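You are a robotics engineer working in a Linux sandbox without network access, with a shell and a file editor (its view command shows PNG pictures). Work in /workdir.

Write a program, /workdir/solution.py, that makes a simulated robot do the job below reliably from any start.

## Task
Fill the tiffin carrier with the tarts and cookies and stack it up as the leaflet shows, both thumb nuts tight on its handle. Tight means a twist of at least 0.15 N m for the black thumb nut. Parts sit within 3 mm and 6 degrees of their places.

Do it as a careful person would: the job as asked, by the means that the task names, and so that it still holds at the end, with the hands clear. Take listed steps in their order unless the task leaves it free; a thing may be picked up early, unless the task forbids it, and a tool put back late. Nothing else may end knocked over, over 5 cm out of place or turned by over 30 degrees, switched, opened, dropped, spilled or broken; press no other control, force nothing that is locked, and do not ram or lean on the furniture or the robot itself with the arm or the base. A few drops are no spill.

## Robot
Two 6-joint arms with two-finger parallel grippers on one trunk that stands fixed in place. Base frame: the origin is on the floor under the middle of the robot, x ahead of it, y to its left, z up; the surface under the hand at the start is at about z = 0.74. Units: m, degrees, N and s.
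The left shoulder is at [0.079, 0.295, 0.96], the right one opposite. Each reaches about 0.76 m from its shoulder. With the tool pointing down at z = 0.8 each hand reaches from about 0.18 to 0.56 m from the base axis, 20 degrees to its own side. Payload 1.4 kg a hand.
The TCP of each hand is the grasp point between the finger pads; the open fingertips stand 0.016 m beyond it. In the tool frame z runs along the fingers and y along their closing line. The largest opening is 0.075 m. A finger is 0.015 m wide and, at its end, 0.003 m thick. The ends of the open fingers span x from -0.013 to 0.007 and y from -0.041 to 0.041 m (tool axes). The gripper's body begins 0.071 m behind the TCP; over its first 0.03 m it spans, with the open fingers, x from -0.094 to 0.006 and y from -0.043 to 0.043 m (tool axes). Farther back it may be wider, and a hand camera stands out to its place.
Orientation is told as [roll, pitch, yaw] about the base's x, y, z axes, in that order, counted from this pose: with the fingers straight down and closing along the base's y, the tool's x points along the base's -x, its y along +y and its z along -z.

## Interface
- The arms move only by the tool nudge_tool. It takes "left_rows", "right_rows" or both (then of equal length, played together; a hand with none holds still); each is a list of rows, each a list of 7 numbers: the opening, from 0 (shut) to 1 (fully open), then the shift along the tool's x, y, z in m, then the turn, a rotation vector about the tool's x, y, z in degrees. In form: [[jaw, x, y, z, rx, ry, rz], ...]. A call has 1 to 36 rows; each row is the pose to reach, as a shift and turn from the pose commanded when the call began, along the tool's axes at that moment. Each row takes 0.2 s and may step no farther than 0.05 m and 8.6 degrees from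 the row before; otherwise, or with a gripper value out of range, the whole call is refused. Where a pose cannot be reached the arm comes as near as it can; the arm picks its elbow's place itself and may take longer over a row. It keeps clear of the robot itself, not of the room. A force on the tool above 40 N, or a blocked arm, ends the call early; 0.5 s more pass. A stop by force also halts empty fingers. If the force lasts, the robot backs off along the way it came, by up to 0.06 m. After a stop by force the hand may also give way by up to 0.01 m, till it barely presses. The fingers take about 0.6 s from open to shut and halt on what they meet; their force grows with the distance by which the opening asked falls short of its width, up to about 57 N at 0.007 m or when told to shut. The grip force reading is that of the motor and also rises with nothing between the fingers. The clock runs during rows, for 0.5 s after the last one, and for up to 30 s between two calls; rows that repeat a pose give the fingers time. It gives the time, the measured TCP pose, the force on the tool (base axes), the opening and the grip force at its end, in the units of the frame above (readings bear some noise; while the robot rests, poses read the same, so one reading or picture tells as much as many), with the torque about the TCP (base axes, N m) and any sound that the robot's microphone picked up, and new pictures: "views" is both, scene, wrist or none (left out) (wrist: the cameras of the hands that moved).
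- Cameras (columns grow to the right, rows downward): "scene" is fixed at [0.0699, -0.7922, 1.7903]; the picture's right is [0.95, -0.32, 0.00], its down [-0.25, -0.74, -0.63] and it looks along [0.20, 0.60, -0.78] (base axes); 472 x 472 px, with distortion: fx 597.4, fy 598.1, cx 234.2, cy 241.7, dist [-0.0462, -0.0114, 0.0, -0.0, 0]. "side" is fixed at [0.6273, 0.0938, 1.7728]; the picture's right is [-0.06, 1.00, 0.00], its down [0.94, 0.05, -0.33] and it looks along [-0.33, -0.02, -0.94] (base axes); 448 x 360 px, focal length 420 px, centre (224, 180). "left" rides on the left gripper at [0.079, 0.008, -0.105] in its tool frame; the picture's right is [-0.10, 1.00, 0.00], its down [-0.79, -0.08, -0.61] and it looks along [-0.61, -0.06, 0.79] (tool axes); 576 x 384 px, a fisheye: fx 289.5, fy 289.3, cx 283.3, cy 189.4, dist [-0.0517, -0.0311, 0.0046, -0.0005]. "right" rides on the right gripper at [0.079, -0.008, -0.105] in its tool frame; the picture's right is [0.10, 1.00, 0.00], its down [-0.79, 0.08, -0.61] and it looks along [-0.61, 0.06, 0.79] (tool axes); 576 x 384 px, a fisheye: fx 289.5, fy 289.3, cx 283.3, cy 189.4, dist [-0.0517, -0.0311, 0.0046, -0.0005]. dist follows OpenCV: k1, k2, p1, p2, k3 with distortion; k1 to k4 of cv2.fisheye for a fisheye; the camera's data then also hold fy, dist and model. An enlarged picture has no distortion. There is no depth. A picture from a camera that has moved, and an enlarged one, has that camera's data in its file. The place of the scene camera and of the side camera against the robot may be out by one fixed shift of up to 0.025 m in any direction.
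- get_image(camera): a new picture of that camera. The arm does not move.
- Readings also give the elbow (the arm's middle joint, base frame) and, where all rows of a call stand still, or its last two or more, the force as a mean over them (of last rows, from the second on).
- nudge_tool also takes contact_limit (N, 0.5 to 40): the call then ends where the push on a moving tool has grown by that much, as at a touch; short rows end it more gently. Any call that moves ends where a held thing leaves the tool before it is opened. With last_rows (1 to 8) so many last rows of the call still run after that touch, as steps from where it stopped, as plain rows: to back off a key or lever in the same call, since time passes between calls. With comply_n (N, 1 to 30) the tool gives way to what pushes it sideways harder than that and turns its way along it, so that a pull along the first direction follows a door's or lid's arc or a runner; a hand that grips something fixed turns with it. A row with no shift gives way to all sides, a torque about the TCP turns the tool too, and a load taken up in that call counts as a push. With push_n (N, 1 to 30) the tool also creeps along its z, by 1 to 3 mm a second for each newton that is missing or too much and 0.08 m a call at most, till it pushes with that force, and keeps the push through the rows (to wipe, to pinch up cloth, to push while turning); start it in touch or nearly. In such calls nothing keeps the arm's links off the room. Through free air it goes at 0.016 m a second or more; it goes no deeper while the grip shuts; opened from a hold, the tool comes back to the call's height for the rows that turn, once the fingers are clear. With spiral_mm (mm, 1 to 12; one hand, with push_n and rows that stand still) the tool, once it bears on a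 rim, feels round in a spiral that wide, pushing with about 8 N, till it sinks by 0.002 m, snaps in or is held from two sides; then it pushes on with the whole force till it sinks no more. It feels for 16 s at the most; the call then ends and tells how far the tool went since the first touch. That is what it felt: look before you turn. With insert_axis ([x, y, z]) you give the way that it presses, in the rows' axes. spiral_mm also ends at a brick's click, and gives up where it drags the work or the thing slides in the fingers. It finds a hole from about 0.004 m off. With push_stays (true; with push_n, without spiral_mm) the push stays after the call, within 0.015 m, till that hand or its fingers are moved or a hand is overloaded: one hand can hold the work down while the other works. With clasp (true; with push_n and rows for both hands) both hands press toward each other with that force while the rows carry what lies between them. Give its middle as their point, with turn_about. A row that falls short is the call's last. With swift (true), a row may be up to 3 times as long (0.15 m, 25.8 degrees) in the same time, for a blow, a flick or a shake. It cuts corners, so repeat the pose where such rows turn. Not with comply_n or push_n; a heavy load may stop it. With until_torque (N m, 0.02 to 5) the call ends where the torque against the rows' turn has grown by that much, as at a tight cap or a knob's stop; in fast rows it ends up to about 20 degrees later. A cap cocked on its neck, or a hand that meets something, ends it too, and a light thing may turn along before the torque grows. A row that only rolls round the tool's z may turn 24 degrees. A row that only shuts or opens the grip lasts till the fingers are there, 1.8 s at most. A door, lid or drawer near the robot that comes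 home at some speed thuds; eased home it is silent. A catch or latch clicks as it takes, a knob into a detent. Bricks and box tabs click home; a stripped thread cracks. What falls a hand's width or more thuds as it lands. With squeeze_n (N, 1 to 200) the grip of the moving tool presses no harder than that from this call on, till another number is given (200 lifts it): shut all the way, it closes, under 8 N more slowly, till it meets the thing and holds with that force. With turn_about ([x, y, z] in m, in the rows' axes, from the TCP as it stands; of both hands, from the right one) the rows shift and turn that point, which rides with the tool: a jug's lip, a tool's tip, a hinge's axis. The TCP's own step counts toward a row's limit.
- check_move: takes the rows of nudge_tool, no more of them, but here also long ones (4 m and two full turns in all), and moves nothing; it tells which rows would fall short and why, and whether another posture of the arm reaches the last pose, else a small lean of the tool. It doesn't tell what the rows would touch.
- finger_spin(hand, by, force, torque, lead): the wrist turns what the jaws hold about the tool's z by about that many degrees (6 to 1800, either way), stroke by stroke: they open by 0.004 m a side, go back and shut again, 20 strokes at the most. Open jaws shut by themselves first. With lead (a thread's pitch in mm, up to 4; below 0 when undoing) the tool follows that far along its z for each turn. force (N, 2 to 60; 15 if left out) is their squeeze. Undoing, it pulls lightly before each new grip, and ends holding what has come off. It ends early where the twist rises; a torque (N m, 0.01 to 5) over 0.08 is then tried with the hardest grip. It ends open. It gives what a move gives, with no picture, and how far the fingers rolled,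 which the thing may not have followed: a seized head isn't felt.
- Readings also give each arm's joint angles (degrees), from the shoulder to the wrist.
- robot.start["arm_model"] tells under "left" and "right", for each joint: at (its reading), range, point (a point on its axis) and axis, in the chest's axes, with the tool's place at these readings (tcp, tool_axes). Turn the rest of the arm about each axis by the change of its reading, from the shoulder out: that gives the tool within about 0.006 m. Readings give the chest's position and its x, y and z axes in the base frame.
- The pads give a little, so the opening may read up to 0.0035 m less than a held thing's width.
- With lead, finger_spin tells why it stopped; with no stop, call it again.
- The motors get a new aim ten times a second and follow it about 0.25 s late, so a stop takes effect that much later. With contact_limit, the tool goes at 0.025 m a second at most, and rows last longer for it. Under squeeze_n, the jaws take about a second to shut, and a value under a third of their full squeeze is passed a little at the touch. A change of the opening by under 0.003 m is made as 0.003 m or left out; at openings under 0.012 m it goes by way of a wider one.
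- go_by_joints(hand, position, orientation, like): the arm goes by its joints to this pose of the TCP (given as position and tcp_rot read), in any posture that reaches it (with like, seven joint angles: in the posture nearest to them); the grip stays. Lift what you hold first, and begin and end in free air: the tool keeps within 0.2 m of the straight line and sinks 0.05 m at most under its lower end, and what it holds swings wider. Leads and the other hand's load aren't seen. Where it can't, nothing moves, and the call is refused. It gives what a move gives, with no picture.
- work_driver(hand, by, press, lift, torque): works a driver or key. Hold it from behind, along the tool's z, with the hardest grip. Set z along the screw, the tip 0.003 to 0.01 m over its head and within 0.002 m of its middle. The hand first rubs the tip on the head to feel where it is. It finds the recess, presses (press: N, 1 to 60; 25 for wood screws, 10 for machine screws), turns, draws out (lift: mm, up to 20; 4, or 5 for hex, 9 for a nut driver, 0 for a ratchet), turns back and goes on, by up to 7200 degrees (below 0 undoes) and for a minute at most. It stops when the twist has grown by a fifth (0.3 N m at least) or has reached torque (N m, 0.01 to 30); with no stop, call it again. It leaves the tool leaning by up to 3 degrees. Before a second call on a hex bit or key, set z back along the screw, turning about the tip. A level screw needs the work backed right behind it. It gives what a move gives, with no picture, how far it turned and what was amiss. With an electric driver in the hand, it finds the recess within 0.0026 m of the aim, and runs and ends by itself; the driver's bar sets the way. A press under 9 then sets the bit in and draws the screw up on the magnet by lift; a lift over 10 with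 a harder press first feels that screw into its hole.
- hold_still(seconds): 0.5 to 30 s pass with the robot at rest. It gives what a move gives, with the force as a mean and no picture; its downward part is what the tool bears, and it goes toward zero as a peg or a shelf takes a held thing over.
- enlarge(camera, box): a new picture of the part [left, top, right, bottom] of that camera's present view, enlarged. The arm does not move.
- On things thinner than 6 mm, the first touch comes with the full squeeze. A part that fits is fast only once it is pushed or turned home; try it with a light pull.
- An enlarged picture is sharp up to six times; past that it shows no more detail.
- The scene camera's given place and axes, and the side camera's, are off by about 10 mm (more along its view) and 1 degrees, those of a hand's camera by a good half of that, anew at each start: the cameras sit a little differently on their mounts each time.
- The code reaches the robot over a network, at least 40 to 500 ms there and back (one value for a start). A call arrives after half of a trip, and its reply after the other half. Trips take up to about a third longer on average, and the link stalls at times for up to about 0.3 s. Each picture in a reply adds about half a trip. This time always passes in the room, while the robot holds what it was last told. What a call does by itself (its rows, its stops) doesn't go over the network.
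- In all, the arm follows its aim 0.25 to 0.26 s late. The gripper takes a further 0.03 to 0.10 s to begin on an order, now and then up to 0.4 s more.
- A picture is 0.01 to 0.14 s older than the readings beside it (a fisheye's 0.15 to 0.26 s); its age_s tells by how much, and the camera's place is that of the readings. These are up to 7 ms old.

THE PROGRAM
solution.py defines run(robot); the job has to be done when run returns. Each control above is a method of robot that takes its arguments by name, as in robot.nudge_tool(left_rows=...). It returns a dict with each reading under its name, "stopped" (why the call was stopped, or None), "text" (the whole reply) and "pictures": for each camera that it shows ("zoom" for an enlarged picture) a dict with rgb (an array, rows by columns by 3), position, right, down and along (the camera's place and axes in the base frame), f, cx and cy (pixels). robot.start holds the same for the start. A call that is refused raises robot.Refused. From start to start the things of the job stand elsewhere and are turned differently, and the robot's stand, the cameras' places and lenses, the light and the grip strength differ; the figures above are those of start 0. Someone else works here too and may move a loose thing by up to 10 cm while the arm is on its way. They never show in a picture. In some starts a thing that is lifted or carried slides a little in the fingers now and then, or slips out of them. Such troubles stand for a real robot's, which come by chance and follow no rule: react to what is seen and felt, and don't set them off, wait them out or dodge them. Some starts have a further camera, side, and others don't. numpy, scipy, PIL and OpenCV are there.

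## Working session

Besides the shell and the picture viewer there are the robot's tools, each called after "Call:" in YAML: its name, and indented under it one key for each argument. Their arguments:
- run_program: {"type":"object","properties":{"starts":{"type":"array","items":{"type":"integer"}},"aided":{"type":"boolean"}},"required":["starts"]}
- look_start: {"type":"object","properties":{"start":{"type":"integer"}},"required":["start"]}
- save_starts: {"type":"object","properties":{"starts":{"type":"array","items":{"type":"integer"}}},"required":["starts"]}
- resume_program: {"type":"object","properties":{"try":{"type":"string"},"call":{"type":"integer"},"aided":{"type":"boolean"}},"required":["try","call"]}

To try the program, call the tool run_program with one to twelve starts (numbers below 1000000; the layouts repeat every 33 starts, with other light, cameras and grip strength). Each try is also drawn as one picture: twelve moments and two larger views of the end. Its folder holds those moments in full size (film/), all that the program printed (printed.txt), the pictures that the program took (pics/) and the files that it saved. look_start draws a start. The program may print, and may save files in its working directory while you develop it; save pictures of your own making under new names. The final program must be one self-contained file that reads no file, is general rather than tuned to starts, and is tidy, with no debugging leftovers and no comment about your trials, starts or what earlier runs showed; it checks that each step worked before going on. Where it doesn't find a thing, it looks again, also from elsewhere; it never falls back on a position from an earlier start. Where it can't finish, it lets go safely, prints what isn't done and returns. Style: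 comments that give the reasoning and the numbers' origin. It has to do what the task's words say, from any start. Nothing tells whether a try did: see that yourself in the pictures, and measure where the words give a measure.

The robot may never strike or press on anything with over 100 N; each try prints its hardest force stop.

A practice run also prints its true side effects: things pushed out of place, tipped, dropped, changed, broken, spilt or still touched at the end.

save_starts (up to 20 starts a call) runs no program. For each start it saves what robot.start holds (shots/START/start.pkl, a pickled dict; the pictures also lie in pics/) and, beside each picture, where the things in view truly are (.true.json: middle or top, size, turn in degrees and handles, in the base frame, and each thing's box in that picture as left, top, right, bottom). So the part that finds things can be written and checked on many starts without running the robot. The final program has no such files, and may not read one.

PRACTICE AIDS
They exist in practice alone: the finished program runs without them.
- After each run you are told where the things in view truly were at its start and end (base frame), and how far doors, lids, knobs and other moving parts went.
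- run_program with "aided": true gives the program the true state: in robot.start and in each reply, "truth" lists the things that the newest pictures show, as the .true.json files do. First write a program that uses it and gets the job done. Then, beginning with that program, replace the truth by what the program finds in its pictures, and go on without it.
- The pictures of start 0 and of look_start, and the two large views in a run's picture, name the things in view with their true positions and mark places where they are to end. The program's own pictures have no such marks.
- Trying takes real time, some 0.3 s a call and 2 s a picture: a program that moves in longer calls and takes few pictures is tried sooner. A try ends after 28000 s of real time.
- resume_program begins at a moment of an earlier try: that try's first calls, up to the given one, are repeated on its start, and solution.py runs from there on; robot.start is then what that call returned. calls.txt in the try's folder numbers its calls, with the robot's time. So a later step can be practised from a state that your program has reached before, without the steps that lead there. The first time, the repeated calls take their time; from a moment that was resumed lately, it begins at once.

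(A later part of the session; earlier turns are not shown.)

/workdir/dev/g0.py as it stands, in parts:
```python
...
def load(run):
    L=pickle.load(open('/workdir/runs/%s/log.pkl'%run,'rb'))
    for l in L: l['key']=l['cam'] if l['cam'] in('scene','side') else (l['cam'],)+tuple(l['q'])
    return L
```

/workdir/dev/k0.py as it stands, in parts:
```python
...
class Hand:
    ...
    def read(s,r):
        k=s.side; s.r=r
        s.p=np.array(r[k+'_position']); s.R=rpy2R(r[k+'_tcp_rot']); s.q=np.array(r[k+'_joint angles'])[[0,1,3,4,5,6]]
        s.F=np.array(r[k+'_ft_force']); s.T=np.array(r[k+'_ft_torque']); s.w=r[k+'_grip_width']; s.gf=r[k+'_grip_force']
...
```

```bash
cd /workdir; cat src/e_grasp.py dev/hook0.py dev/x4.py
```

```text
# ---------------------------------------------------------------------------------------------
# Grasps, and how well an arm can make them.
# ---------------------------------------------------------------------------------------------
class Grasp:
    """The tool's pose in a part's frame, with the pads' point depth (mm) behind the tips at point (mm)."""

    def __init__(self, point, yaw, tilt, depth, width, spare, roll=0.0, cost=0.0):
        self.T = tool(np.array(point) * MM, yaw, tilt, roll) @ shift(z=depth * MM - TIP[2])
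        self.width, self.opening = width * MM, min(OPEN, (width + spare) * MM)
        self.cost = cost + ((tilt - 20) / 45) ** 2 + (roll / 20) ** 2  # at 20 degrees the fingers stand slimmest


TILTS = (0, 10, 20, 30, 40, 47)  # at 50 degrees the camera is down on the table
GRASPS = {
    # A tier is pinched by a divider, clear of the crossing one, with the tips' lower corner 2 mm over the floor.
    "tier": [Grasp(turn(z=yaw)[:3, :3] @ [along, 0, 6 + 5.5 * math.sin(math.radians(tilt))], yaw, tilt, 0, 3, 16)
             for yaw in (0, 90) for tilt in TILTS for along in (-15, 19) if along < 0 or tilt >= 20],
    "lid": [Grasp((0, 0, 19.5), yaw, tilt, 5, 19.6, 16) for yaw in range(0, 180, 15) for tilt in TILTS],
    "handle": [Grasp((0, 0, 47), 90, tilt, 8, 57.6, 16) for tilt in TILTS]
              + [Grasp((0, 0, 49.5), 0, tilt, 7, 18, 16, cost=0.5) for tilt in TILTS],
    "nut": [Grasp((0, 0, 11.5), 0, tilt, 4, 23.2, 14) for tilt in TILTS],
    # A pastry is held by the rim of its cup. The cup's wall leans by 8 degrees, so the hand may, too.
    "pastry": [Grasp((0, 0, 13.4), 0, tilt, 4.5, 29.2, 12, roll) for tilt in (-10, *TILTS) for roll in (-8, 0, 8)],
}
ROUND = np.array([turn(z=yaw) for yaw in range(0, 360, 15)])
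SYMMETRIES = {"base": ROUND[::12], "tier": ROUND[::12], "lid": ROUND[::12], "handle": ROUND[::12], "nut": ROUND, "pastry": ROUND}


def near_balls(balls, point, reach=0.27):
    return balls[(norm(balls[:, :3] - point) < reach) & (balls[:, 2] + balls[:, 3] > point[2] - 0.03)]


def best_pose(arm, poses, opening, balls, lift, floor=TABLE):
    """The cheapest of these tool poses and its cost, which grows as room and reach run out."""
    hand, angles = Gripper.at(opening), arm.angles_for(poses)
    margin = np.minimum(arm.margin(poses), arm.margin(raised(poses, lift)))
    costs = (np.maximum(16 - margin, 0) / 12) ** 2 + ((angles[:, 4] - 90) / 45) ** 2 + (angles[:, 5] / 130) ** 2
    costs[(margin < 0) | (hand.lowest(poses) < floor + 2 * MM)] = np.inf
    best = np.inf, None
    for i in np.argsort(costs):
        if costs[i] >= best[0]:
            break
        room = hand.clearance(poses[i], balls)
        cost = costs[i] + (max(7 * MM - room, 0) / (2.5 * MM)) ** 2
        if room > -MM and cost < best[0]:
            best = cost, poses[i]
    return best


# ---- development only ----
import pickle, time
np.set_printoptions(suppress=True, linewidth=200, precision=2)
class Spy:
    def __init__(s, robot, start=None, n=0):
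        s.robot = robot; s.start = start or robot.start; s.Refused = robot.Refused; s.n = n
    def __getattr__(s, name):
        if name.startswith('__') or name == 'robot': raise AttributeError(name)
        def f(**kw):
            r = getattr(s.robot, name)(**kw); s.n += 1
            odd = [l for l in r['text'].split('\n') if l and not l.startswith(('t:', 'left_', 'right_', 'chest ', 'left joints allow', 'right joints allow', 'stops so far'))]
            if odd and name not in ('enlarge', 'get_image'): print('  [%d %s] %s' % (s.n, name, ' | '.join(odd)[:400]))
            return r
        return f
SHOTS = []
def overlay(view, things, name, others=True):
    im = view.rgb.copy()
    im[view.blocked > 0] = im[view.blocked > 0] * 0.7 + np.array([0, 0, 60])
    for k, t in enumerate(things):
        X = apply(t.T, t.outline(view, [o for o in things if o is not t and others], spacing=4)[0])
        for a in view.project(X): cv2.circle(im, tuple(np.round(a * 16).astype(int)), 13, [(0, 255, 0), (255, 0, 255), (0, 255, 255)][k % 3], -1, cv2.LINE_AA, 4)
    cv2.putText(im, name, (4, 14), 0, 0.5, (255, 0, 0), 1, cv2.LINE_AA)
    cv2.imwrite('o_%s.jpg' % name, im[..., ::-1], [1, 92])
    return im
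def d6(A, B):
    d = gap(A, B); return np.r_[d[:3] * 1000, d[3:]]
def p6(T): return np.r_[pos(T) * 1000, Rotation.from_matrix(T[:3, :3]).as_euler('xyz', degrees=True)]
def start0(robot, n=0):
    st = pickle.load(open('/workdir/shots/0/start.pkl', 'rb'))
    spy = Spy(robot, st, n); arms = []
    for side, e, sh, m in (('left', [0.33, -0.27, 0.55, -3.91, 1.08, 0.84], [-15.49, 0.3, 3.99], [0.26, -0.01, 0.07, -2.7, 1.0, 6.0]),
                           ('right', [-0.04, -0.08, 0.41, -0.28, 0.43, -0.35], [-0.39, 1.82, 0.91], [-0.64, -0.38, 0.04, -0.7, 4.9, 3.1])):
        a = Arm(spy, side); a.set_errors(np.r_[e, 0, 0, 0]); a.offset = shift(*np.array(sh) * MM)
        a.mount = nudged(a.told_mount, np.r_[np.array(m[3:]) * MM, m[:3]]); a.take(robot.start); arms.append(a)
    return arms
def state(a, tag=''):
    r = a.reply; print(tag, 'n', a.robot.n, 'T', p6(a.T @ TOOL_DOWN), 'F', r[a.side + '_ft_force'], 'Tq', r[a.side + '_ft_torque'], 'w', a.width, r[a.side + '_grip_force'])
def box_of(t, grow=0.0):
    return apply(t.T, grid(*zip(t.shape.low - grow, t.shape.high + grow)))
_settle = Arm.settle
def settle(a, T, **k):
    errs = [d6(a.T @ shift(*TIP), T @ shift(*TIP))[:3]]; f = a.follow
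    def g(*p, **kk):
        r = f(*p, **kk); errs.append(d6(a.T @ shift(*TIP), T @ shift(*TIP))[:3]); return r
    a.follow = g; _settle(a, T, **k); del a.follow
    if VERBOSE: print('   settle', norm(np.array(errs)).round(1))
Arm.settle = settle; VERBOSE = True
def refit(t, v, spread, others=(), across=.004, deep=.003, yaw=1.5):
    T, s = fit(t, [v], spread, others=others, steps=steps_around(v, t.middle, across, deep, .001, yaw)); print('  fit', t.name, d6(t.T, T), '%.2f' % s); t.T = T
def travel(a, H, z=0.95, **k):
    qa, qb = a.angles_for(raised(a.T, z - a.T[2, 3])), a.angles_for(raised(H, z - H[2, 3]))
    a.follow([a.pose_at(qa + (qb - qa) * k / 8) for k in range(9)] + [H], rest=2)
def pick_tier(L, tier):
    G = turn(z=90) @ tool([-0.014, 0, 0.008], 0, 20) @ shift(*-TIP)
    best = max((turn(z=a) @ G for a in (0, 180)), key=lambda g: L.margin(tier.T @ g)); print('margin', L.margin(tier.T @ best))
    L.opening = 0.02
    travel(L, raised(tier.T @ best, 0.05))
    v = L.look(box_of(tier)); refit(tier, v, [.005, .005, .005, 1, 1, 3], across=.008, deep=.009, yaw=3)
    P = tier.T @ best
    L.follow([raised(P, 0.012)], pace=0.015); L.settle(raised(P, 0.012), within=.002); L.follow([P], pace=0.01); L.settle(P, within=.001)
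    L.grip(0, rows=4); held = inv(L.T) @ tier.T
    L.follow([raised(L.T, 0.04)], pace=0.015, rest=2)
    return held
def thread(L, tier, base, held, level, eye=0.021, tag='', width=0.012):
    rel = max((turn(z=a) for a in (0, 180)), key=lambda g: L.margin(base.T @ shift(z=0.11) @ g @ inv(held)))
    def goal(z): return base.T @ shift(z=z) @ rel @ inv(held)
    over = ROD_TOP - eye
    if L.T[2, 3] < 0.85 or norm(pos(L.T) - pos(goal(over))) > 0.03: travel(L, goal(over + 0.01))
    for k, z in enumerate([over + 0.004, over - 0.015, level + 0.002]):
        tier.T = L.T @ held
        v = L.look(np.r_[box_of(tier), apply(base.T, [[ROD_X, 0, 0.1], [-ROD_X, 0, 0.1]])])
        refit(tier, v, [.003, .003, .003, 3, 3, 3]); refit(base, v, [.004, .004, .004, .7, .7, 1.5], [tier], .005, .006)
        overlay(v, [tier, base], 'thread%s%d' % (tag, k)); held = inv(L.T) @ tier.T
        print(' rel', p6(inv(base.T @ rel) @ tier.T))
        L.follow([goal(z)], pace=0.008)
        if k != 1: L.settle(goal(z))
        state(L, 'z%d' % k); print('  off', d6(goal(z), L.T))
    L.follow([goal(level - 0.002)], pace=0.004); state(L, 'seated'); print('  off', d6(goal(level), L.T))
    L.grip(width); L.follow([raised(L.T, 0.03), raised(L.T, 0.12)])
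    tier.T = base.T @ shift(z=level) @ rel
BODY = np.r_[np.c_[grid([.155], span(.55, .012), np.arange(.75, .845, .015)), np.full(7 * 93, .01)], np.c_[grid(np.arange(.03, .15, .02), span(.56, .02), [.835]), np.full(6 * 57, .015)]]
class Lab:
    def __init__(s, robot, n=0):
        s.arms = s.L, s.R = start0(robot, n); s.robot = s.L.robot
        names = {'baked pineapple tart': 'pineapple', 'chocolate tart': 'chocolate', 'cashew cookie': 'cashew'}
        import json; T = {}
        for c in ['scene', 'side', 'left', 'right']:
            for t in json.load(open('/workdir/shots/0/pics/000_%s.true.json' % c))['things']: T[t['name'], tuple(t['centre'])] = t
        s.loose = [Thing(names[t['name']], 'pastry', flat([*t['centre'][:2], t['foot_top_z'][0]])) for t in T.values() if t['name'] in names]
        s.loose += [Thing(t['name'].split()[0], 'tier', flat([*t['centre'][:2], TABLE], t['yaw'])) for t in T.values() if 'tier' in t['name']]
        s.loose += [Thing('lid', 'lid', flat([.4887, .216, TABLE], -14.6)), Thing('handle', 'handle', flat([.339, .042, TABLE], -74)), Thing('nut', 'nut', flat([.254, .055, TABLE])), Thing('nut', 'nut', flat([.566, -.083, TABLE]))]
        s.carrier = Thing('carrier', 'base', flat([.44, .05, TABLE], -90)); s.filling = []; s.k = 0
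    def balls(s, but=None):
        return np.concatenate([BODY] + [t.balls() for t in s.loose + [s.carrier] if t is not but] + [moved_balls(s.carrier.T @ r, SHAPES['pastry'].balls) for r in s.filling])
    def route(s, arm, goal, held=None):
        start, balls, hand = arm.T, s.balls(held), Gripper.at(arm.width)
        grip = held and inv(start) @ held.T
        def clear(T):
            if hand.lowest(T) < TABLE + .02 or hand.clearance(T, near_balls(balls, pos(T))) < .012: return False
            if not held: return True
            load = held.at(T @ grip); B = load.balls()
            under = balls[norm(balls[:, :2] - load.middle[:2]) < held.shape.radius + .015]
            return (under[:, 2] + under[:, 3]).max(initial=TABLE) + .012 < (B[:, 2] - B[:, 3]).min()
        for height in np.arange(min(start[2, 3], goal[2, 3]), 1.05, .015):
            up, down = ([arm.within_reach(raised(T, h)) for h in np.arange(0, max(height - T[2, 3], 0) + .01, .015)] for T in (start, goal))
            a, b = arm.angles_for(up[-1]), arm.angles_for(down[-1])
            across = [arm.pose_at(q) for q in np.linspace(a, b, 2 + int(abs(b - a).max() / 2.5))]
            if all(map(clear, across)): break
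        arm.follow(up[1:] + across[1:] + down[::-1][1:-1] + [goal], rest=0, shake=True)
    def fit(s, t, v, spread, others=(), across=.004, deep=.003, yaw=1.5):
        T, sup = fit(t, [v], np.array(spread) * [MM, MM, MM, 1, 1, 1], others=others, steps=steps_around(v, t.middle, across, deep, .001, yaw)); print('  fit', t.name, d6(t.T, T), '%.2f' % sup); t.T = T
    def shot(s, v, things, tag): s.k += 1; overlay(v, things, '%03d_%s' % (s.robot.n, tag))
    def plan(s, t, places, lift, spare):
        B0 = near_balls(s.balls(t), pos(t.T)); B1 = near_balls(s.balls(t), pos(places[0])); S = SYMMETRIES[t.kind]; opts = []
        for arm in s.arms:
            for g in GRASPS[t.kind]:
                c0, P0 = best_pose(arm, t.T @ S @ g.T, g.opening, B0, .05)
                if c0 < 50:
                    c1, P1 = best_pose(arm, np.concatenate([p @ S @ g.T for p in places]), g.width + spare, B1, lift); opts.append((g.cost + c0 + c1, arm, g, P0, P1))
        return min(opts, key=lambda o: o[0])
    def park(s, arm):
        k = 1 if arm.side == 'left' else -1; P = tool([.2, .47 * k, .97], 50 * k)
        if norm(pos(P) - pos(arm.T)) > .03: s.route(arm, P)
    def pick(s, arm, t, g, P, squeeze):
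        s.park([a for a in s.arms if a is not arm][0])
        rel = inv(t.T) @ P; arm.opening = g.opening
        s.route(arm, raised(P, .045)); v = arm.look(box_of(t, .012))
        s.fit(t, v, [5, 5, 2, 1, 1, 3], across=.008, deep=.009, yaw=3 if t.kind not in ('pastry', 'nut') else 0); s.shot(v, [t], 'pick'); P = t.T @ rel
        arm.follow([raised(P, .014)], pace=.015, rest=0, shake=True); arm.settle(raised(P, .014), within=.0015); arm.follow([P], pace=.008); arm.settle(P, within=.001)
        arm.grip(0, rows=4, squeeze_n=squeeze); state(arm, 'gripped'); held = inv(arm.T) @ t.T
        arm.follow([raised(arm.T, .04)], pace=.012); t.T = arm.T @ held; state(arm, 'lifted')
        return held
    def both(s, arm, t, held, tag, spin=3):
        t.T = arm.T @ held
        top = s.carrier.shape.balls[:, :3]; top = apply(s.carrier.T, top[top[:, 2] > (inv(s.carrier.T) @ t.T)[2, 3] - .04])
        v = arm.look(np.r_[box_of(t), top]); rest = [Thing('p', 'pastry', s.carrier.T @ r) for r in s.filling]
        s.fit(t, v, [2, 2, 2, spin, spin, spin], yaw=0); s.fit(s.carrier, v, [4, 4, 4, .7, .7, 1.5], [t] + rest, .005, .006); s.shot(v, [t, s.carrier], tag)
        print('  rel', p6(inv(s.carrier.T) @ t.T)); return inv(arm.T) @ t.T
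    def stack(s, name, level):
        t = [t for t in s.loose if t.name == name][0]; top = ROD_TOP - (.021 if t.kind == 'tier' else 0)
        c, arm, g, P0, P1 = s.plan(t, [s.carrier.T @ shift(z=level)], top + .01 - level, .008); print('==', name, arm.side, c)
        rel = inv(s.carrier.T) @ P1 @ inv(g.T) @ inv(inv(t.T) @ P0 @ inv(g.T)); rel[2, 3] = 0
        held = s.pick(arm, t, g, P0, 200)
        def goal(z): return s.carrier.T @ shift(z=z) @ rel @ inv(held)
        s.route(arm, goal(top + .008), t)
        for k in range(6):
            held = s.both(arm, t, held, 'over'); arm.settle(goal(top + .003), within=.0007)
            z = arm.T[2, 3]; arm.follow([raised(arm.T, -.013)], pace=.003); print('  sank', z - arm.T[2, 3]); 
            if z - arm.T[2, 3] > .008: break
            arm.follow([goal(top + .004)], pace=.004, shake=True)
        held = s.both(arm, t, held, 'in')
        print(arm.follow([goal(level + .002)], pace=.008, contact_limit=12)); state(arm, 'low'); print(d6(goal(level), arm.T))
        arm.follow([raised(arm.T, goal(level - .003)[2, 3] - arm.T[2, 3])], pace=.004); state(arm, 'seated'); print(d6(goal(level), arm.T))
        arm.grip(g.width + .008); t.T = s.carrier.T @ shift(z=level) @ rel
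        arm.follow([raised(arm.T, .04)], pace=.012)
        s.both(arm, t, inv(arm.T) @ t.T, 'after', 1)
        s.loose.remove(t); s.filling = []; s.carrier.shape = Shape(*s.carrier.shape.solids, *[Placed(x, shift(z=level)) for x in t.shape.solids])
    def fill(s, name, level, which, squeeze=3):
        t = [t for t in s.loose if t.name == name][which]
        free = [r for r in [shift(a * .022, b * .022, level + TIER_FLOOR) for a in SIDES for b in SIDES] if all(norm(pos(r) - pos(f)) > .01 for f in s.filling)]
        c, arm, g, P0, P1 = s.plan(t, [s.carrier.T @ raised(r, .003) for r in free], .04, .003); print('==', name, arm.side, c, p6(P1 @ TOOL_DOWN))
        rel = inv(s.carrier.T) @ P1 @ inv(g.T) @ inv(inv(t.T) @ P0 @ inv(g.T))
        held = s.pick(arm, t, g, P0, squeeze)
        def goal(z): return s.carrier.T @ shift(z=z) @ rel @ inv(held)
        s.route(arm, goal(.03), t); held = s.both(arm, t, held, 'over', 6)
        arm.settle(goal(.03), within=.0015); arm.follow([goal(.003)], pace=.008, shake=True); arm.settle(goal(0))
        held = s.both(arm, t, held, 'low', 4); arm.settle(goal(0), within=.0008); state(arm, 'release')
        arm.grip(arm.width + .005); state(arm, 'open'); arm.follow([raised(arm.T, .04)], pace=.008); t.T = s.carrier.T @ raised(rel, -.003)
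        s.both(arm, t, inv(arm.T) @ t.T, 'after', 3); s.loose.remove(t); s.filling.append(inv(s.carrier.T) @ t.T)
    def save(s, tag):
        pickle.dump((s.robot.n, [(t.name, t.kind, t.T) for t in s.loose], s.carrier.T, s.filling), open('s_%s.pkl' % tag, 'wb'))
def load_lab(robot, fn, parts):
    n, loose, T, filling = pickle.load(open(fn, 'rb')); s = Lab(robot, n); s.loose = [Thing(*x) for x in loose]; s.carrier.T = T; s.filling = filling
    s.carrier.shape = Shape(*s.carrier.shape.solids, *[Placed(x, shift(z=z)) for k, z in parts for x in SHAPES[k].solids])
    for a in s.arms: a.opening = min(OPEN, a.width)
    return s
```

```bash
cd /workdir; cat dev/x6a.py dev/x9.py dev/x11.py dev/x12.py dev/f0.py dev/v0.py dev/sh.py
```

```text
VERBOSE = False
def nut_view(s, arm, t, tag, spread=(2,2,2,4,4,1), show=True):
    rod = apply(s.carrier.T, [[ROD_X*k, 0, .126] for k in SIDES]); rod = rod[norm(rod - t.middle).argmin()]
    v = arm.look(np.r_[box_of(t, .012), box_of(s.carrier)])
    for th, sp, o, kw in ((s.carrier, [4, 4, 4, .7, .7, 1.5], [t], (.005, .006, .001, 3)), (t, spread, [s.carrier], (.004, .003, .001, 0))):
        th.T, th.sup = fit(th, [v], np.array(sp) * [MM, MM, MM, 1, 1, 1], others=o, steps=steps_around(v, th.middle, *kw))
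    if show: s.shot(v, [t, s.carrier], tag)
    print(tag, arm.robot.n, 'rel', p6(inv(s.carrier.T) @ t.T)[:5], 'car', p6(s.carrier.T)[[0, 1, 2, 5]], '%.2f %.2f' % (s.carrier.sup, t.sup), 'in hand', (pos(inv(arm.T) @ t.T @ shift(z=.0115)) * 1000))
def at_nut(point, yaw, tilt): return tool(point + [0, 0, .0115], yaw, tilt) @ shift(z=4 * MM - TIP[2])
def stroke(arm, point, ya, yb, tilt, squeeze, drop=0, **kw):
    n = math.ceil(abs(ya - yb) / 8); H = [arm.kin.forward(arm.angles_for(at_nut(point - [0, 0, drop * k / n], y, tilt))) for k, y in enumerate(np.linspace(ya, yb, n + 1))]
    arm.opening = 0; arm.play([np.eye(4)] + [inv(H[0]) @ T for T in H[1:] + H[-1:]], squeeze_n=squeeze, **kw)
    r = arm.reply; tq = np.array(r[arm.side + '_ft_torque']); F = r[arm.side + '_ft_force']
    print('  turned to %.1f' % heading(-arm.T[:3, 0]), 'tz %.3f t6 %.3f' % (tq[2], tq @ arm.read[:3, 2]), 'F', F, 'w', arm.width, r[arm.side + '_grip_force'], 'off', d6(at_nut(point, yb, tilt) @ shift(z=.012), arm.T @ shift(z=.012))[:3])
    arm.opening = .032; arm.play([np.eye(4)] + [inv(H[-1]) @ raised(T, -drop * k / n) for k, T in enumerate(H[-2::-1] + H[:1])])
def at_nut(point, yaw, tilt): return tool(point + [0, 0, .0115], yaw, tilt) @ shift(z=6.5 * MM - TIP[2])
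def turning(s, arm, seat, balls):
    best = (0,)
    hand = Gripper.at(.031); yaws = np.arange(-180, 180, 5); B = near_balls(balls, seat); B = B[norm(B[:, :2] - seat[:2]) > .013]
    for tilt in TILTS:
        P = np.array([at_nut(seat, y, tilt) for y in yaws]); ok = np.minimum(arm.margin(P), arm.margin(raised(P, .025))) > 4
        ok = [o and hand.clearance(T, B) > .004 for o, T in zip(ok, P)]; run = 0
        for y, o in zip(yaws, ok):
            run = run + 1 if o else 0
            if min(run, 25) - tilt / 10 > best[0]: best = (min(run, 25) - tilt / 10, tilt, y, y - 5 * (min(run, 25) - 1))
    return best
def sway(arm, d, radius, rows=20):
    T = arm.T; q = arm.kin.forward
    P = [shift(*d * min(1, (k + 1) / 3)) @ shift(r * math.cos(k * 1.1), r * math.sin(k * 1.1)) @ T for k, r in enumerate(radius * np.r_[0, 0, .6, np.linspace(1, .15, rows - 4), 0])]
    arm.play([inv(q(arm.angles)) @ q(arm.angles_for(p)) for p in P])
def sway(arm, d, radius, rows=20):
    T = arm.T; q = arm.kin.forward
    P = [shift(*d * min(1, (k + 1) / 3)) @ shift(r * math.cos(k * 1.1), r * math.sin(k * 1.1)) @ T for k, r in enumerate(radius * np.r_[0, 0, .6, np.linspace(1, .15, rows - 4), 0])]
    arm.play([inv(q(arm.angles)) @ q(arm.angles_for(p)) for p in P])
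def run(robot):
    s = load_lab(robot, '/workdir/runs/017_start0/s_k11.pkl', [('tier',.008),('tier',.038),('tier',.068),('lid',.098),('handle',.1055)])
    s.robot.n = 268; L, R = s.arms; arm = R; R.opening = 0; b = [t for t in s.loose if t.name == 'nut'][0]
    s.carrier.T = flat([.4426, .0543, .7414], -88.5)
    rod = lambda z: apply(s.carrier.T, [ROD_X, 0, z])
    b.T = flat(apply(arm.T, [.001, .0005, .011]) - [0, 0, .0115]); held = inv(arm.T) @ b.T; P1 = tool([0, 0, 0], 30, 20)
    rng = np.random.default_rng(1); import io, contextlib
    def see():
        nonlocal held
        b.T = arm.T @ held
        with contextlib.redirect_stdout(io.StringIO()): nut_view(s, arm, b, 'over', (2, 2, 2, .5, .5, 1), show=False)
        held = inv(arm.T) @ b.T; return pos(b.T) - rod(.126)
    for trial in range(10):
        radius = (.003, .002)[trial % 2]; log = []
        see(); P = P1.copy(); P[:3, 3] += rod(.130) - pos(P @ held); arm.follow([P], rest=0, shake=True)
        d = see(); z = arm.T[2, 3]; log.append(d * 1000); total = -d[2] - .004
        sway(arm, -d + np.r_[rng.normal(0, .0007, 2), -.004], radius)
        for k in range(5):
            d = see(); log.append(d * 1000)
            if d[2] < -.0025: break
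            sway(arm, -d * [1, 1, 0], radius)
        print(trial, radius, ' '.join('%.1f,%.1f,%.1f |' % tuple(x) for x in log), p6(s.carrier.T)[[0, 1, 5]])
        if trial < 9: sway(arm, np.array([0, 0, -total + .001]), 0, 6)
    sway(arm, np.array([0, 0, -.0085 - d[2] - .001]), .001, 10); print(see())
    s.loose.remove(b); s.loose.append(b); s.save('on'); print(s.robot.n)
def tighten(s, arm, t, y0, tilt, steps):
    p = pos(t.T); ys = y0 - np.r_[0, np.cumsum(steps)]
    H = [arm.kin.forward(arm.angles_for(at_nut(p, y, tilt))) for y in ys]; out = []
    for k in range(1, len(H)):
        arm.play([inv(H[k - 1]) @ H[k]] * 2); r = arm.reply; tq = np.array(r[arm.side + '_ft_torque'])
        out.append('%d:%.1f %.2f %.2f' % (ys[k], heading(-arm.T[:3, 0]), tq[2], tq @ arm.read[:3, 2]))
    print(arm.side, ' | '.join(out))
def run(robot):
    s = load_lab(robot, '/workdir/runs/021_start0/s_k25.pkl', [('tier',.008),('tier',.038),('tier',.068),('lid',.098),('handle',.1055)])
    L, R = s.arms; a, b = s.loose[-2:]
    s.carrier.T = levelled(s.carrier.T); b.T = s.carrier.T @ shift(ROD_X, 0, .1113); a.T = s.carrier.T @ shift(-ROD_X, 0, .112)
    def there(arm, t, k, yaw, tilt):
        for _ in range(2):
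            nut_view(s, arm, t, 'v', (.5, .5, 1, .5, .5, 1)); t.T = s.carrier.T @ shift(k * ROD_X, 0, .1115); t.T = levelled(t.T); arm.follow([at_nut(pos(t.T), yaw, tilt)], pace=.01, shake=True)
    R.follow([at_nut(pos(b.T), y, 30) for y in (115, 105, 95, 85)], shake=True); there(R, b, 1, 85, 30)
    L.opening = .034; s.route(L, raised(at_nut(pos(a.T), -55, 30), .02)); there(L, a, -1, -55, 30)
    L.grip(0, squeeze_n=200); state(L); R.grip(0, squeeze_n=200); state(R)
    tighten(s, R, b, 85, 30, [3] * 16)
    R.grip(.034); R.follow([at_nut(pos(b.T), y, 30) for y in (45, 55, 65, 75, 85)], shake=True); there(R, b, 1, 85, 30); R.grip(0)
    s.save('held')
    for k in range(8):
        tighten(s, L, a, -55, 30, [10] * 4); L.grip(.034); L.follow([at_nut(pos(a.T), y, 30) for y in (-85, -75, -65, -55)], shake=True); L.grip(0)
    nut_view(s, L, a, 'v', (.5, .5, 1, .5, .5, 1))
SURVEY = (((.24, .38, .97), 15, 0), ((.42, .36, .96), 10, 10), ((.36, .36, .95), -70, 5), ((.42, .10, .96), 10, 12), ((.35, .12, .95), 60, 5), ((.25, .09, .97), -15, 0))
def run(robot):
    arms = [Arm(Spy(robot), s) for s in ('left', 'right')]; out = []
    def go(arm, T):
        a, b = arm.angles, arm.angles_for(T); print(arm.side, 'margin %.0f' % arm.margin(T), end=' ') if arm.margin(T) < 3 else None
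        arm.follow([arm.pose_at(q) for q in np.linspace(a, b, 9)[1:]], pace=.04, rest=0, shake=True)
    def park(arm):
        k = 1 if arm.side == 'left' else -1; go(arm, tool([.2, .47 * k, .97], 50 * k))
    park(arms[1])
    for arm, k in zip(arms, (1, -1)):
        for (x, y, z), yaw, tilt in SURVEY[::-k]:
            go(arm, tool([x, y * k, z], yaw * k, tilt)); out.append((arm.side, arm.reply, robot.get_image(camera=arm.side)['pictures'][arm.side]))
        park(arm)
    pickle.dump((robot.start, out), open('survey.pkl', 'wb'))
from g0 import *
np.set_printoptions(suppress=True,linewidth=200,precision=2)
FV=np.array([[6,0,16],[-6,0,16],[-30,.3,-10],[-50,1,-31],[6,2,16],[6,4.7,-2],[6,17,-38]],float)
FE=[(0,1,6),(1,2,12),(2,3,8),(4,5,12),(5,6,16),(0,4,3)]
def fpts(V,w):
    X=[];T=[]
    for s in(-1,1):
        for a,b,n in FE:
            x,t=seg(V[a],V[b],n); x=x.copy(); x[:,1]=s*(x[:,1]+w*500); t=t*[1,s,1]; X.append(x); T.append(t)
    return np.concatenate(X)/1000,np.concatenate(T)
def toolcam(l,d):
    c=Cam(l['pic']); c.C=l['R'].T@(c.C-l['p'])+d[3:]/1000; c.R=rv(np.radians(d[:3]))@l['R'].T@c.R; return c
def fuv(l,V,d):
    c=toolcam(l,d); X,T=fpts(V,l['w']); u=c.proj(X); t=c.proj(X+T*1e-4)-u; t/=np.linalg.norm(t,axis=1)[:,None]; return u,np.stack([-t[:,1],t[:,0]],1)
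def fcoarse(l,V):
    im=cv2.GaussianBlur(l['pic']['rgb'].astype(np.float32).mean(2),(0,0),1.5); im=np.log(im+10); gx=cv2.Sobel(im,-1,1,0)/8; gy=cv2.Sobel(im,-1,0,1)/8
    c=toolcam(l,np.zeros(6)); X,T=fpts(V,l['w']); u,n=fuv(l,V,np.zeros(6))
    g=np.arange(-12,12.1,1); S=np.stack(np.meshgrid(g,g,np.arange(-12,12.1,2)),-1).reshape(-1,3)/1000@c.R.T
    v=np.clip(np.round(c.proj(X[None]-S[:,None])).astype(int),0,[im.shape[1]-1,im.shape[0]-1])
    sc=np.minimum(np.abs(gx[v[...,1],v[...,0]]*n[:,0]+gy[v[...,1],v[...,0]]*n[:,1]),.2).mean(1)
    return np.r_[0,0,0,S[sc.argmax()]*1000]
def fbundle(Ls,V,D,Lp,free=True):
    keys=list(D); nv=V.size; N=nv+6*len(keys); H=np.zeros((N,N)); b=np.zeros(N); rs=[]
    for l in Ls:
        d=D[l['fk']]; u,n=fuv(l,V,d); im=np.log(l['pic']['rgb'].astype(np.float32)+10)*60
        off,ok=edges(im,u,n,round(Lp*max(1,l['pic']['f']/400))); ok&=(u>3).all(1)&(u[:,0]<572)&(u[:,1]<im.shape[0]-4)
        J=np.zeros((len(u),N)); h=1e-3; ci=nv+6*keys.index(l['fk'])
        if free:
            for j in range(nv): J[:,j]=((fuv(l,V+h*np.eye(nv)[j].reshape(V.shape),d)[0]-u)*n).sum(1)/h
        for j in range(6): J[:,ci+j]=((fuv(l,V,d+h*np.eye(6)[j])[0]-u)*n).sum(1)/h
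        w=ok/(1+(off/(.3*Lp))**2)*4; H+=J.T@(J*w[:,None]); b+=J.T@(w*np.where(ok,off,0)); rs.append(np.median(np.abs(off[ok])))
    s=np.full(V.shape,2.); s[0,1]=.01; s[0,2]=.05; j=np.arange(nv); H[j,j]+=1/s.ravel()**2; b[j]+=(FV-V).ravel()/s.ravel()**2
    for k,key in enumerate(keys):
        s=np.repeat([.4,4],3); j=nv+6*k+np.arange(6); H[j,j]+=1/s**2; b[j]-=D[key]/s**2
    x=np.linalg.solve(H,b)
    if free: V+=x[:nv].reshape(V.shape)
    for k,key in enumerate(keys): D[key]=D[key]+x[nv+6*k:][:6]
    return np.array(rs)
if __name__=='__main__':
    Ls=[]
    for i in range(33):
        s=pickle.load(open('/workdir/shots/%d/start.pkl'%i,'rb'))
        for h in('left','right'): Ls.append(dict(pic=s['pictures'][h],p=np.array(s[h+'_position']),R=rpy2R(s[h+'_tcp_rot']),w=s[h+'_grip_width'],fk=(i,h)))
    V=FV.copy(); D={l['fk']:fcoarse(l,V) for l in Ls}
    for l in load('006_start0'):
        if l['tag'] in('zjaw1','zjaw0.4','zjaw0.7','L4rod1','L0pink','L1lid','L2lid','jaw0.4'): l['fk']=(0,l['cam']); Ls.append(l)
    for Lp in[5,5,4,4,3,3,2,2,2]: rs=fbundle(Ls,V,D,Lp)
    print(V); print(rs); A=np.array(list(D.values())); print(A.mean(0),A.std(0),np.abs(A).max(0)); print(D[0,'left'],D[0,'right'])
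    for h in('left','right'):
        l=[l for l in Ls if l['fk']==(0,h)][0]; c=toolcam(l,np.zeros(6)); print(c.C*1000,c.R.round(4).tolist())
    pickle.dump((V,D),open('/tmp/f.pkl','wb'))
    ims=[]
    for l in[Ls[-8],Ls[-1],Ls[7]]:
        im=l['pic']['rgb'].copy()
        for a in fuv(l,V,D[l['fk']])[0]: cv2.circle(im,tuple(np.round(a*16).astype(int)),14,(0,255,0),-1,cv2.LINE_AA,4)
        ims.append(im)
    sheet(ims,3)
from k0 import *
from PIL import Image
from scipy.optimize import least_squares
import pickle, json
class Cam:
    def __init__(s,p):
        s.rgb=p['rgb']; s.C=np.array(p['position'],float); A=np.array([p['right'],p['down'],p['along']],float).T
        u,_,vt=np.linalg.svd(A); s.R=u@vt
        s.f=np.array([p['f'],p.get('fy',p['f'])]); s.c=np.array([p['cx'],p['cy']])-.5; s.model=p.get('model'); s.k=p.get('dist')
    def pix(s,v):
        v=np.asarray(v,float)
        if s.model=='fisheye':
            n=np.hypot(v[...,0],v[...,1])+1e-12; th=np.arctan2(n,v[...,2]); k=s.k; t2=np.minimum(th,1.35)**2
            g=th*(1+t2*(k[0]+t2*(k[1]+t2*(k[2]+t2*k[3]))))/n
            return v[...,:2]*g[...,None]*s.f+s.c
        x=v[...,:2]/np.maximum(v[...,2:],1e-6)
        if s.model=='radial':
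            r2=np.minimum((x**2).sum(-1,keepdims=True),1); x=x*(1+r2*(s.k[0]+r2*(s.k[1]+r2*s.k[4])))
        return x*s.f+s.c
    def proj(s,X): return s.pix((np.asarray(X)-s.C)@s.R)
    def rayc(s,u):
        x=(np.asarray(u,float)-s.c)/s.f
        if s.model=='fisheye':
            r=np.linalg.norm(x,axis=-1)+1e-12; th=r.copy(); k=s.k
            for _ in range(25): t2=np.minimum(th,1.35)**2; th=r/(1+t2*(k[0]+t2*(k[1]+t2*(k[2]+t2*k[3]))))
            return np.concatenate([x*(np.sin(th)/r)[...,None],np.cos(th)[...,None]],-1)
        if s.model=='radial':
            y=x.copy()
            for _ in range(10): r2=(y**2).sum(-1,keepdims=True); y=x/(1+r2*(s.k[0]+r2*(s.k[1]+r2*s.k[4])))
            x=y
        v=np.concatenate([x,np.ones(x.shape[:-1]+(1,))],-1); return v/np.linalg.norm(v,axis=-1,keepdims=True)
    def ray(s,u): return s.rayc(u)@s.R.T
    def hit(s,u,z):
        d=s.ray(u); return s.C+d*((z-s.C[2])/d[...,2:])
    def ortho(s,z,x0,x1,y0,y1,res):
        X,Y=np.meshgrid(np.arange(x1,x0,-res),np.arange(y1,y0,-res),indexing='ij')
        u=s.proj(np.stack([X,Y,np.full_like(X,z)],-1)).astype(np.float32)
        return cv2.remap(s.rgb,u[...,0],u[...,1],cv2.INTER_LINEAR)
def truth(i):
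    T={}
    for c in ['scene','side','left','right']:
        for t in json.load(open('/workdir/shots/%d/pics/000_%s.true.json'%(i%33,c)))['things']: T[(t['name'],tuple(t['centre']))]=t
    return list(T.values())
def circ(c,r,n=64,a0=0,a1=360):
    a=np.radians(np.linspace(a0,a1,n)); return np.array(c)+r*np.stack([np.cos(a),np.sin(a),0*a],1)
def draw(im,u,col=(255,0,255),sc=1):
    cv2.polylines(im,[np.round(((u+.5)*sc-.5)*16).astype(np.int32)],False,col,1,cv2.LINE_AA,4)
def sheet(ims,nc,fn='/tmp/a.png'):
    h=max(i.shape[0] for i in ims); w=max(i.shape[1] for i in ims); nr=-(-len(ims)//nc)
    W=np.zeros((nr*h,nc*w,3),np.uint8)
    for k,i in enumerate(ims): W[k//nc*h:k//nc*h+i.shape[0],k%nc*w:k%nc*w+i.shape[1]]=i if i.ndim==3 else i[...,None]
    Image.fromarray(W).save(fn)
#!/usr/bin/env python
# sh.py cols scale files... -> /tmp/a.png
import sys,cv2,numpy as np
nc=int(sys.argv[1]); sc=float(sys.argv[2]); ims=[cv2.resize(cv2.imread(f),None,fx=sc,fy=sc,interpolation=cv2.INTER_AREA if sc<1 else cv2.INTER_CUBIC) for f in sys.argv[3:]]
h=max(i.shape[0] for i in ims); w=max(i.shape[1] for i in ims); W=np.zeros((-(-len(ims)//nc)*h,nc*w,3),np.uint8)
for k,i in enumerate(ims): W[k//nc*h:k//nc*h+i.shape[0],k%nc*w:k%nc*w+i.shape[1]]=i
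cv2.imwrite('/tmp/a.png',W)
```

```bash
cd /workdir; cat > dev/s0.py <<'EOF'
import pickle, sys, numpy as np, cv2, json, time
exec(open('/workdir/dev/src_all.py').read()) if False else None
import glob
src = ''.join(open(f).read() for f in sorted(glob.glob('/workdir/src/*.py')))
exec(compile(src, 'src', 'exec'))
exec(compile(open('/workdir/dev/hook0.py').read(), 'hook0', 'exec'))
STARTS = [0,2,3,4,5,7,11,12,14,17,22,26]
def truth(i):
    T={}
    for c in ['scene','side','left','right']:
        try:
            for t in json.load(open('/workdir/shots/%d/pics/000_%s.true.json'%(i%33,c)))['things']: T[(t['name'],tuple(t['centre']))]=t
        except FileNotFoundError: pass
    return list(T.values())
def sheet(ims,nc,fn='/tmp/a.png',sc=1):
    if sc!=1: ims=[cv2.resize(i,None,fx=sc,fy=sc,interpolation=cv2.INTER_AREA if sc<1 else cv2.INTER_CUBIC) for i in ims]
    h=max(i.shape[0] for i in ims); w=max(i.shape[1] for i in ims); nr=-(-len(ims)//nc)
    W=np.zeros((nr*h,nc*w,3),np.uint8)
    for k,i in enumerate(ims): W[k//nc*h:k//nc*h+i.shape[0],k%nc*w:k%nc*w+i.shape[1]]=i if i.ndim==3 else i[...,None]
    cv2.imwrite(fn,W[...,::-1])
class Fake:
    def __init__(s, start): s.start = start
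def survey_of(i, run='024'):
    return pickle.load(open('/workdir/runs/%s_start%d/survey.pkl' % (run, i), 'rb'))
EOF
cat > /tmp/t.py <<'EOF'
exec(open('/workdir/dev/s0.py').read())
st, S = survey_of(3)
sheet([p['rgb'] for _,_,p in S], 3)
for t in truth(3): print({k:t[k] for k in t if k in('name','centre','yaw','size')})
EOF
python /tmp/t.py
```

```text
{'name': 'tiffin carrier base', 'centre': [0.586, -0.012, 0.803], 'size': [0.15, 0.11, 0.126], 'yaw': -92.0}
{'name': 'green tiffin tier', 'centre': [0.441, 0.324, 0.755], 'size': [0.149, 0.11, 0.03], 'yaw': 137.0}
{'name': 'baked pineapple tart', 'centre': [0.626, -0.179, 0.759], 'size': [0.029, 0.029, 0.021], 'yaw': -56.0}
{'name': 'baked pineapple tart', 'centre': [0.732, -0.275, 0.751], 'size': [0.029, 0.029, 0.021], 'yaw': -134.0}
{'name': 'baked pineapple tart', 'centre': [0.545, -0.158, 0.759], 'size': [0.029, 0.029, 0.021], 'yaw': 61.0}
{'name': 'baked pineapple tart', 'centre': [0.492, -0.209, 0.759], 'size': [0.029, 0.029, 0.021], 'yaw': 17.0}
{'name': 'yellow tiffin tier', 'centre': [0.445, 0.15, 0.755], 'size': [0.149, 0.11, 0.03], 'yaw': 0.0}
{'name': 'chocolate tart', 'centre': [0.375, -0.022, 0.751], 'size': [0.029, 0.029, 0.021], 'yaw': 178.0}
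{'name': 'chocolate tart', 'centre': [0.387, -0.076, 0.751], 'size': [0.029, 0.029, 0.021], 'yaw': 69.0}
{'name': 'chocolate tart', 'centre': [0.359, -0.148, 0.751], 'size': [0.029, 0.029, 0.021], 'yaw': 90.0}
{'name': 'chocolate tart', 'centre': [0.368, -0.268, 0.751], 'size': [0.029, 0.029, 0.021], 'yaw': 71.0}
{'name': 'pink tiffin tier', 'centre': [0.73, 0.326, 0.755], 'size': [0.149, 0.11, 0.03], 'yaw': -19.0}
{'name': 'cashew cookie', 'centre': [0.415, -0.184, 0.759], 'size': [0.029, 0.029, 0.021], 'yaw': 93.0}
{'name': 'cashew cookie', 'centre': [0.467, -0.3, 0.759], 'size': [0.029, 0.029, 0.021], 'yaw': -94.0}
{'name': 'cashew cookie', 'centre': [0.691, -0.192, 0.751], 'size': [0.029, 0.029, 0.021], 'yaw': -67.0}
{'name': 'cashew cookie', 'centre': [0.56, -0.229, 0.759], 'size': [0.029, 0.029, 0.021], 'yaw': -90.0}
```

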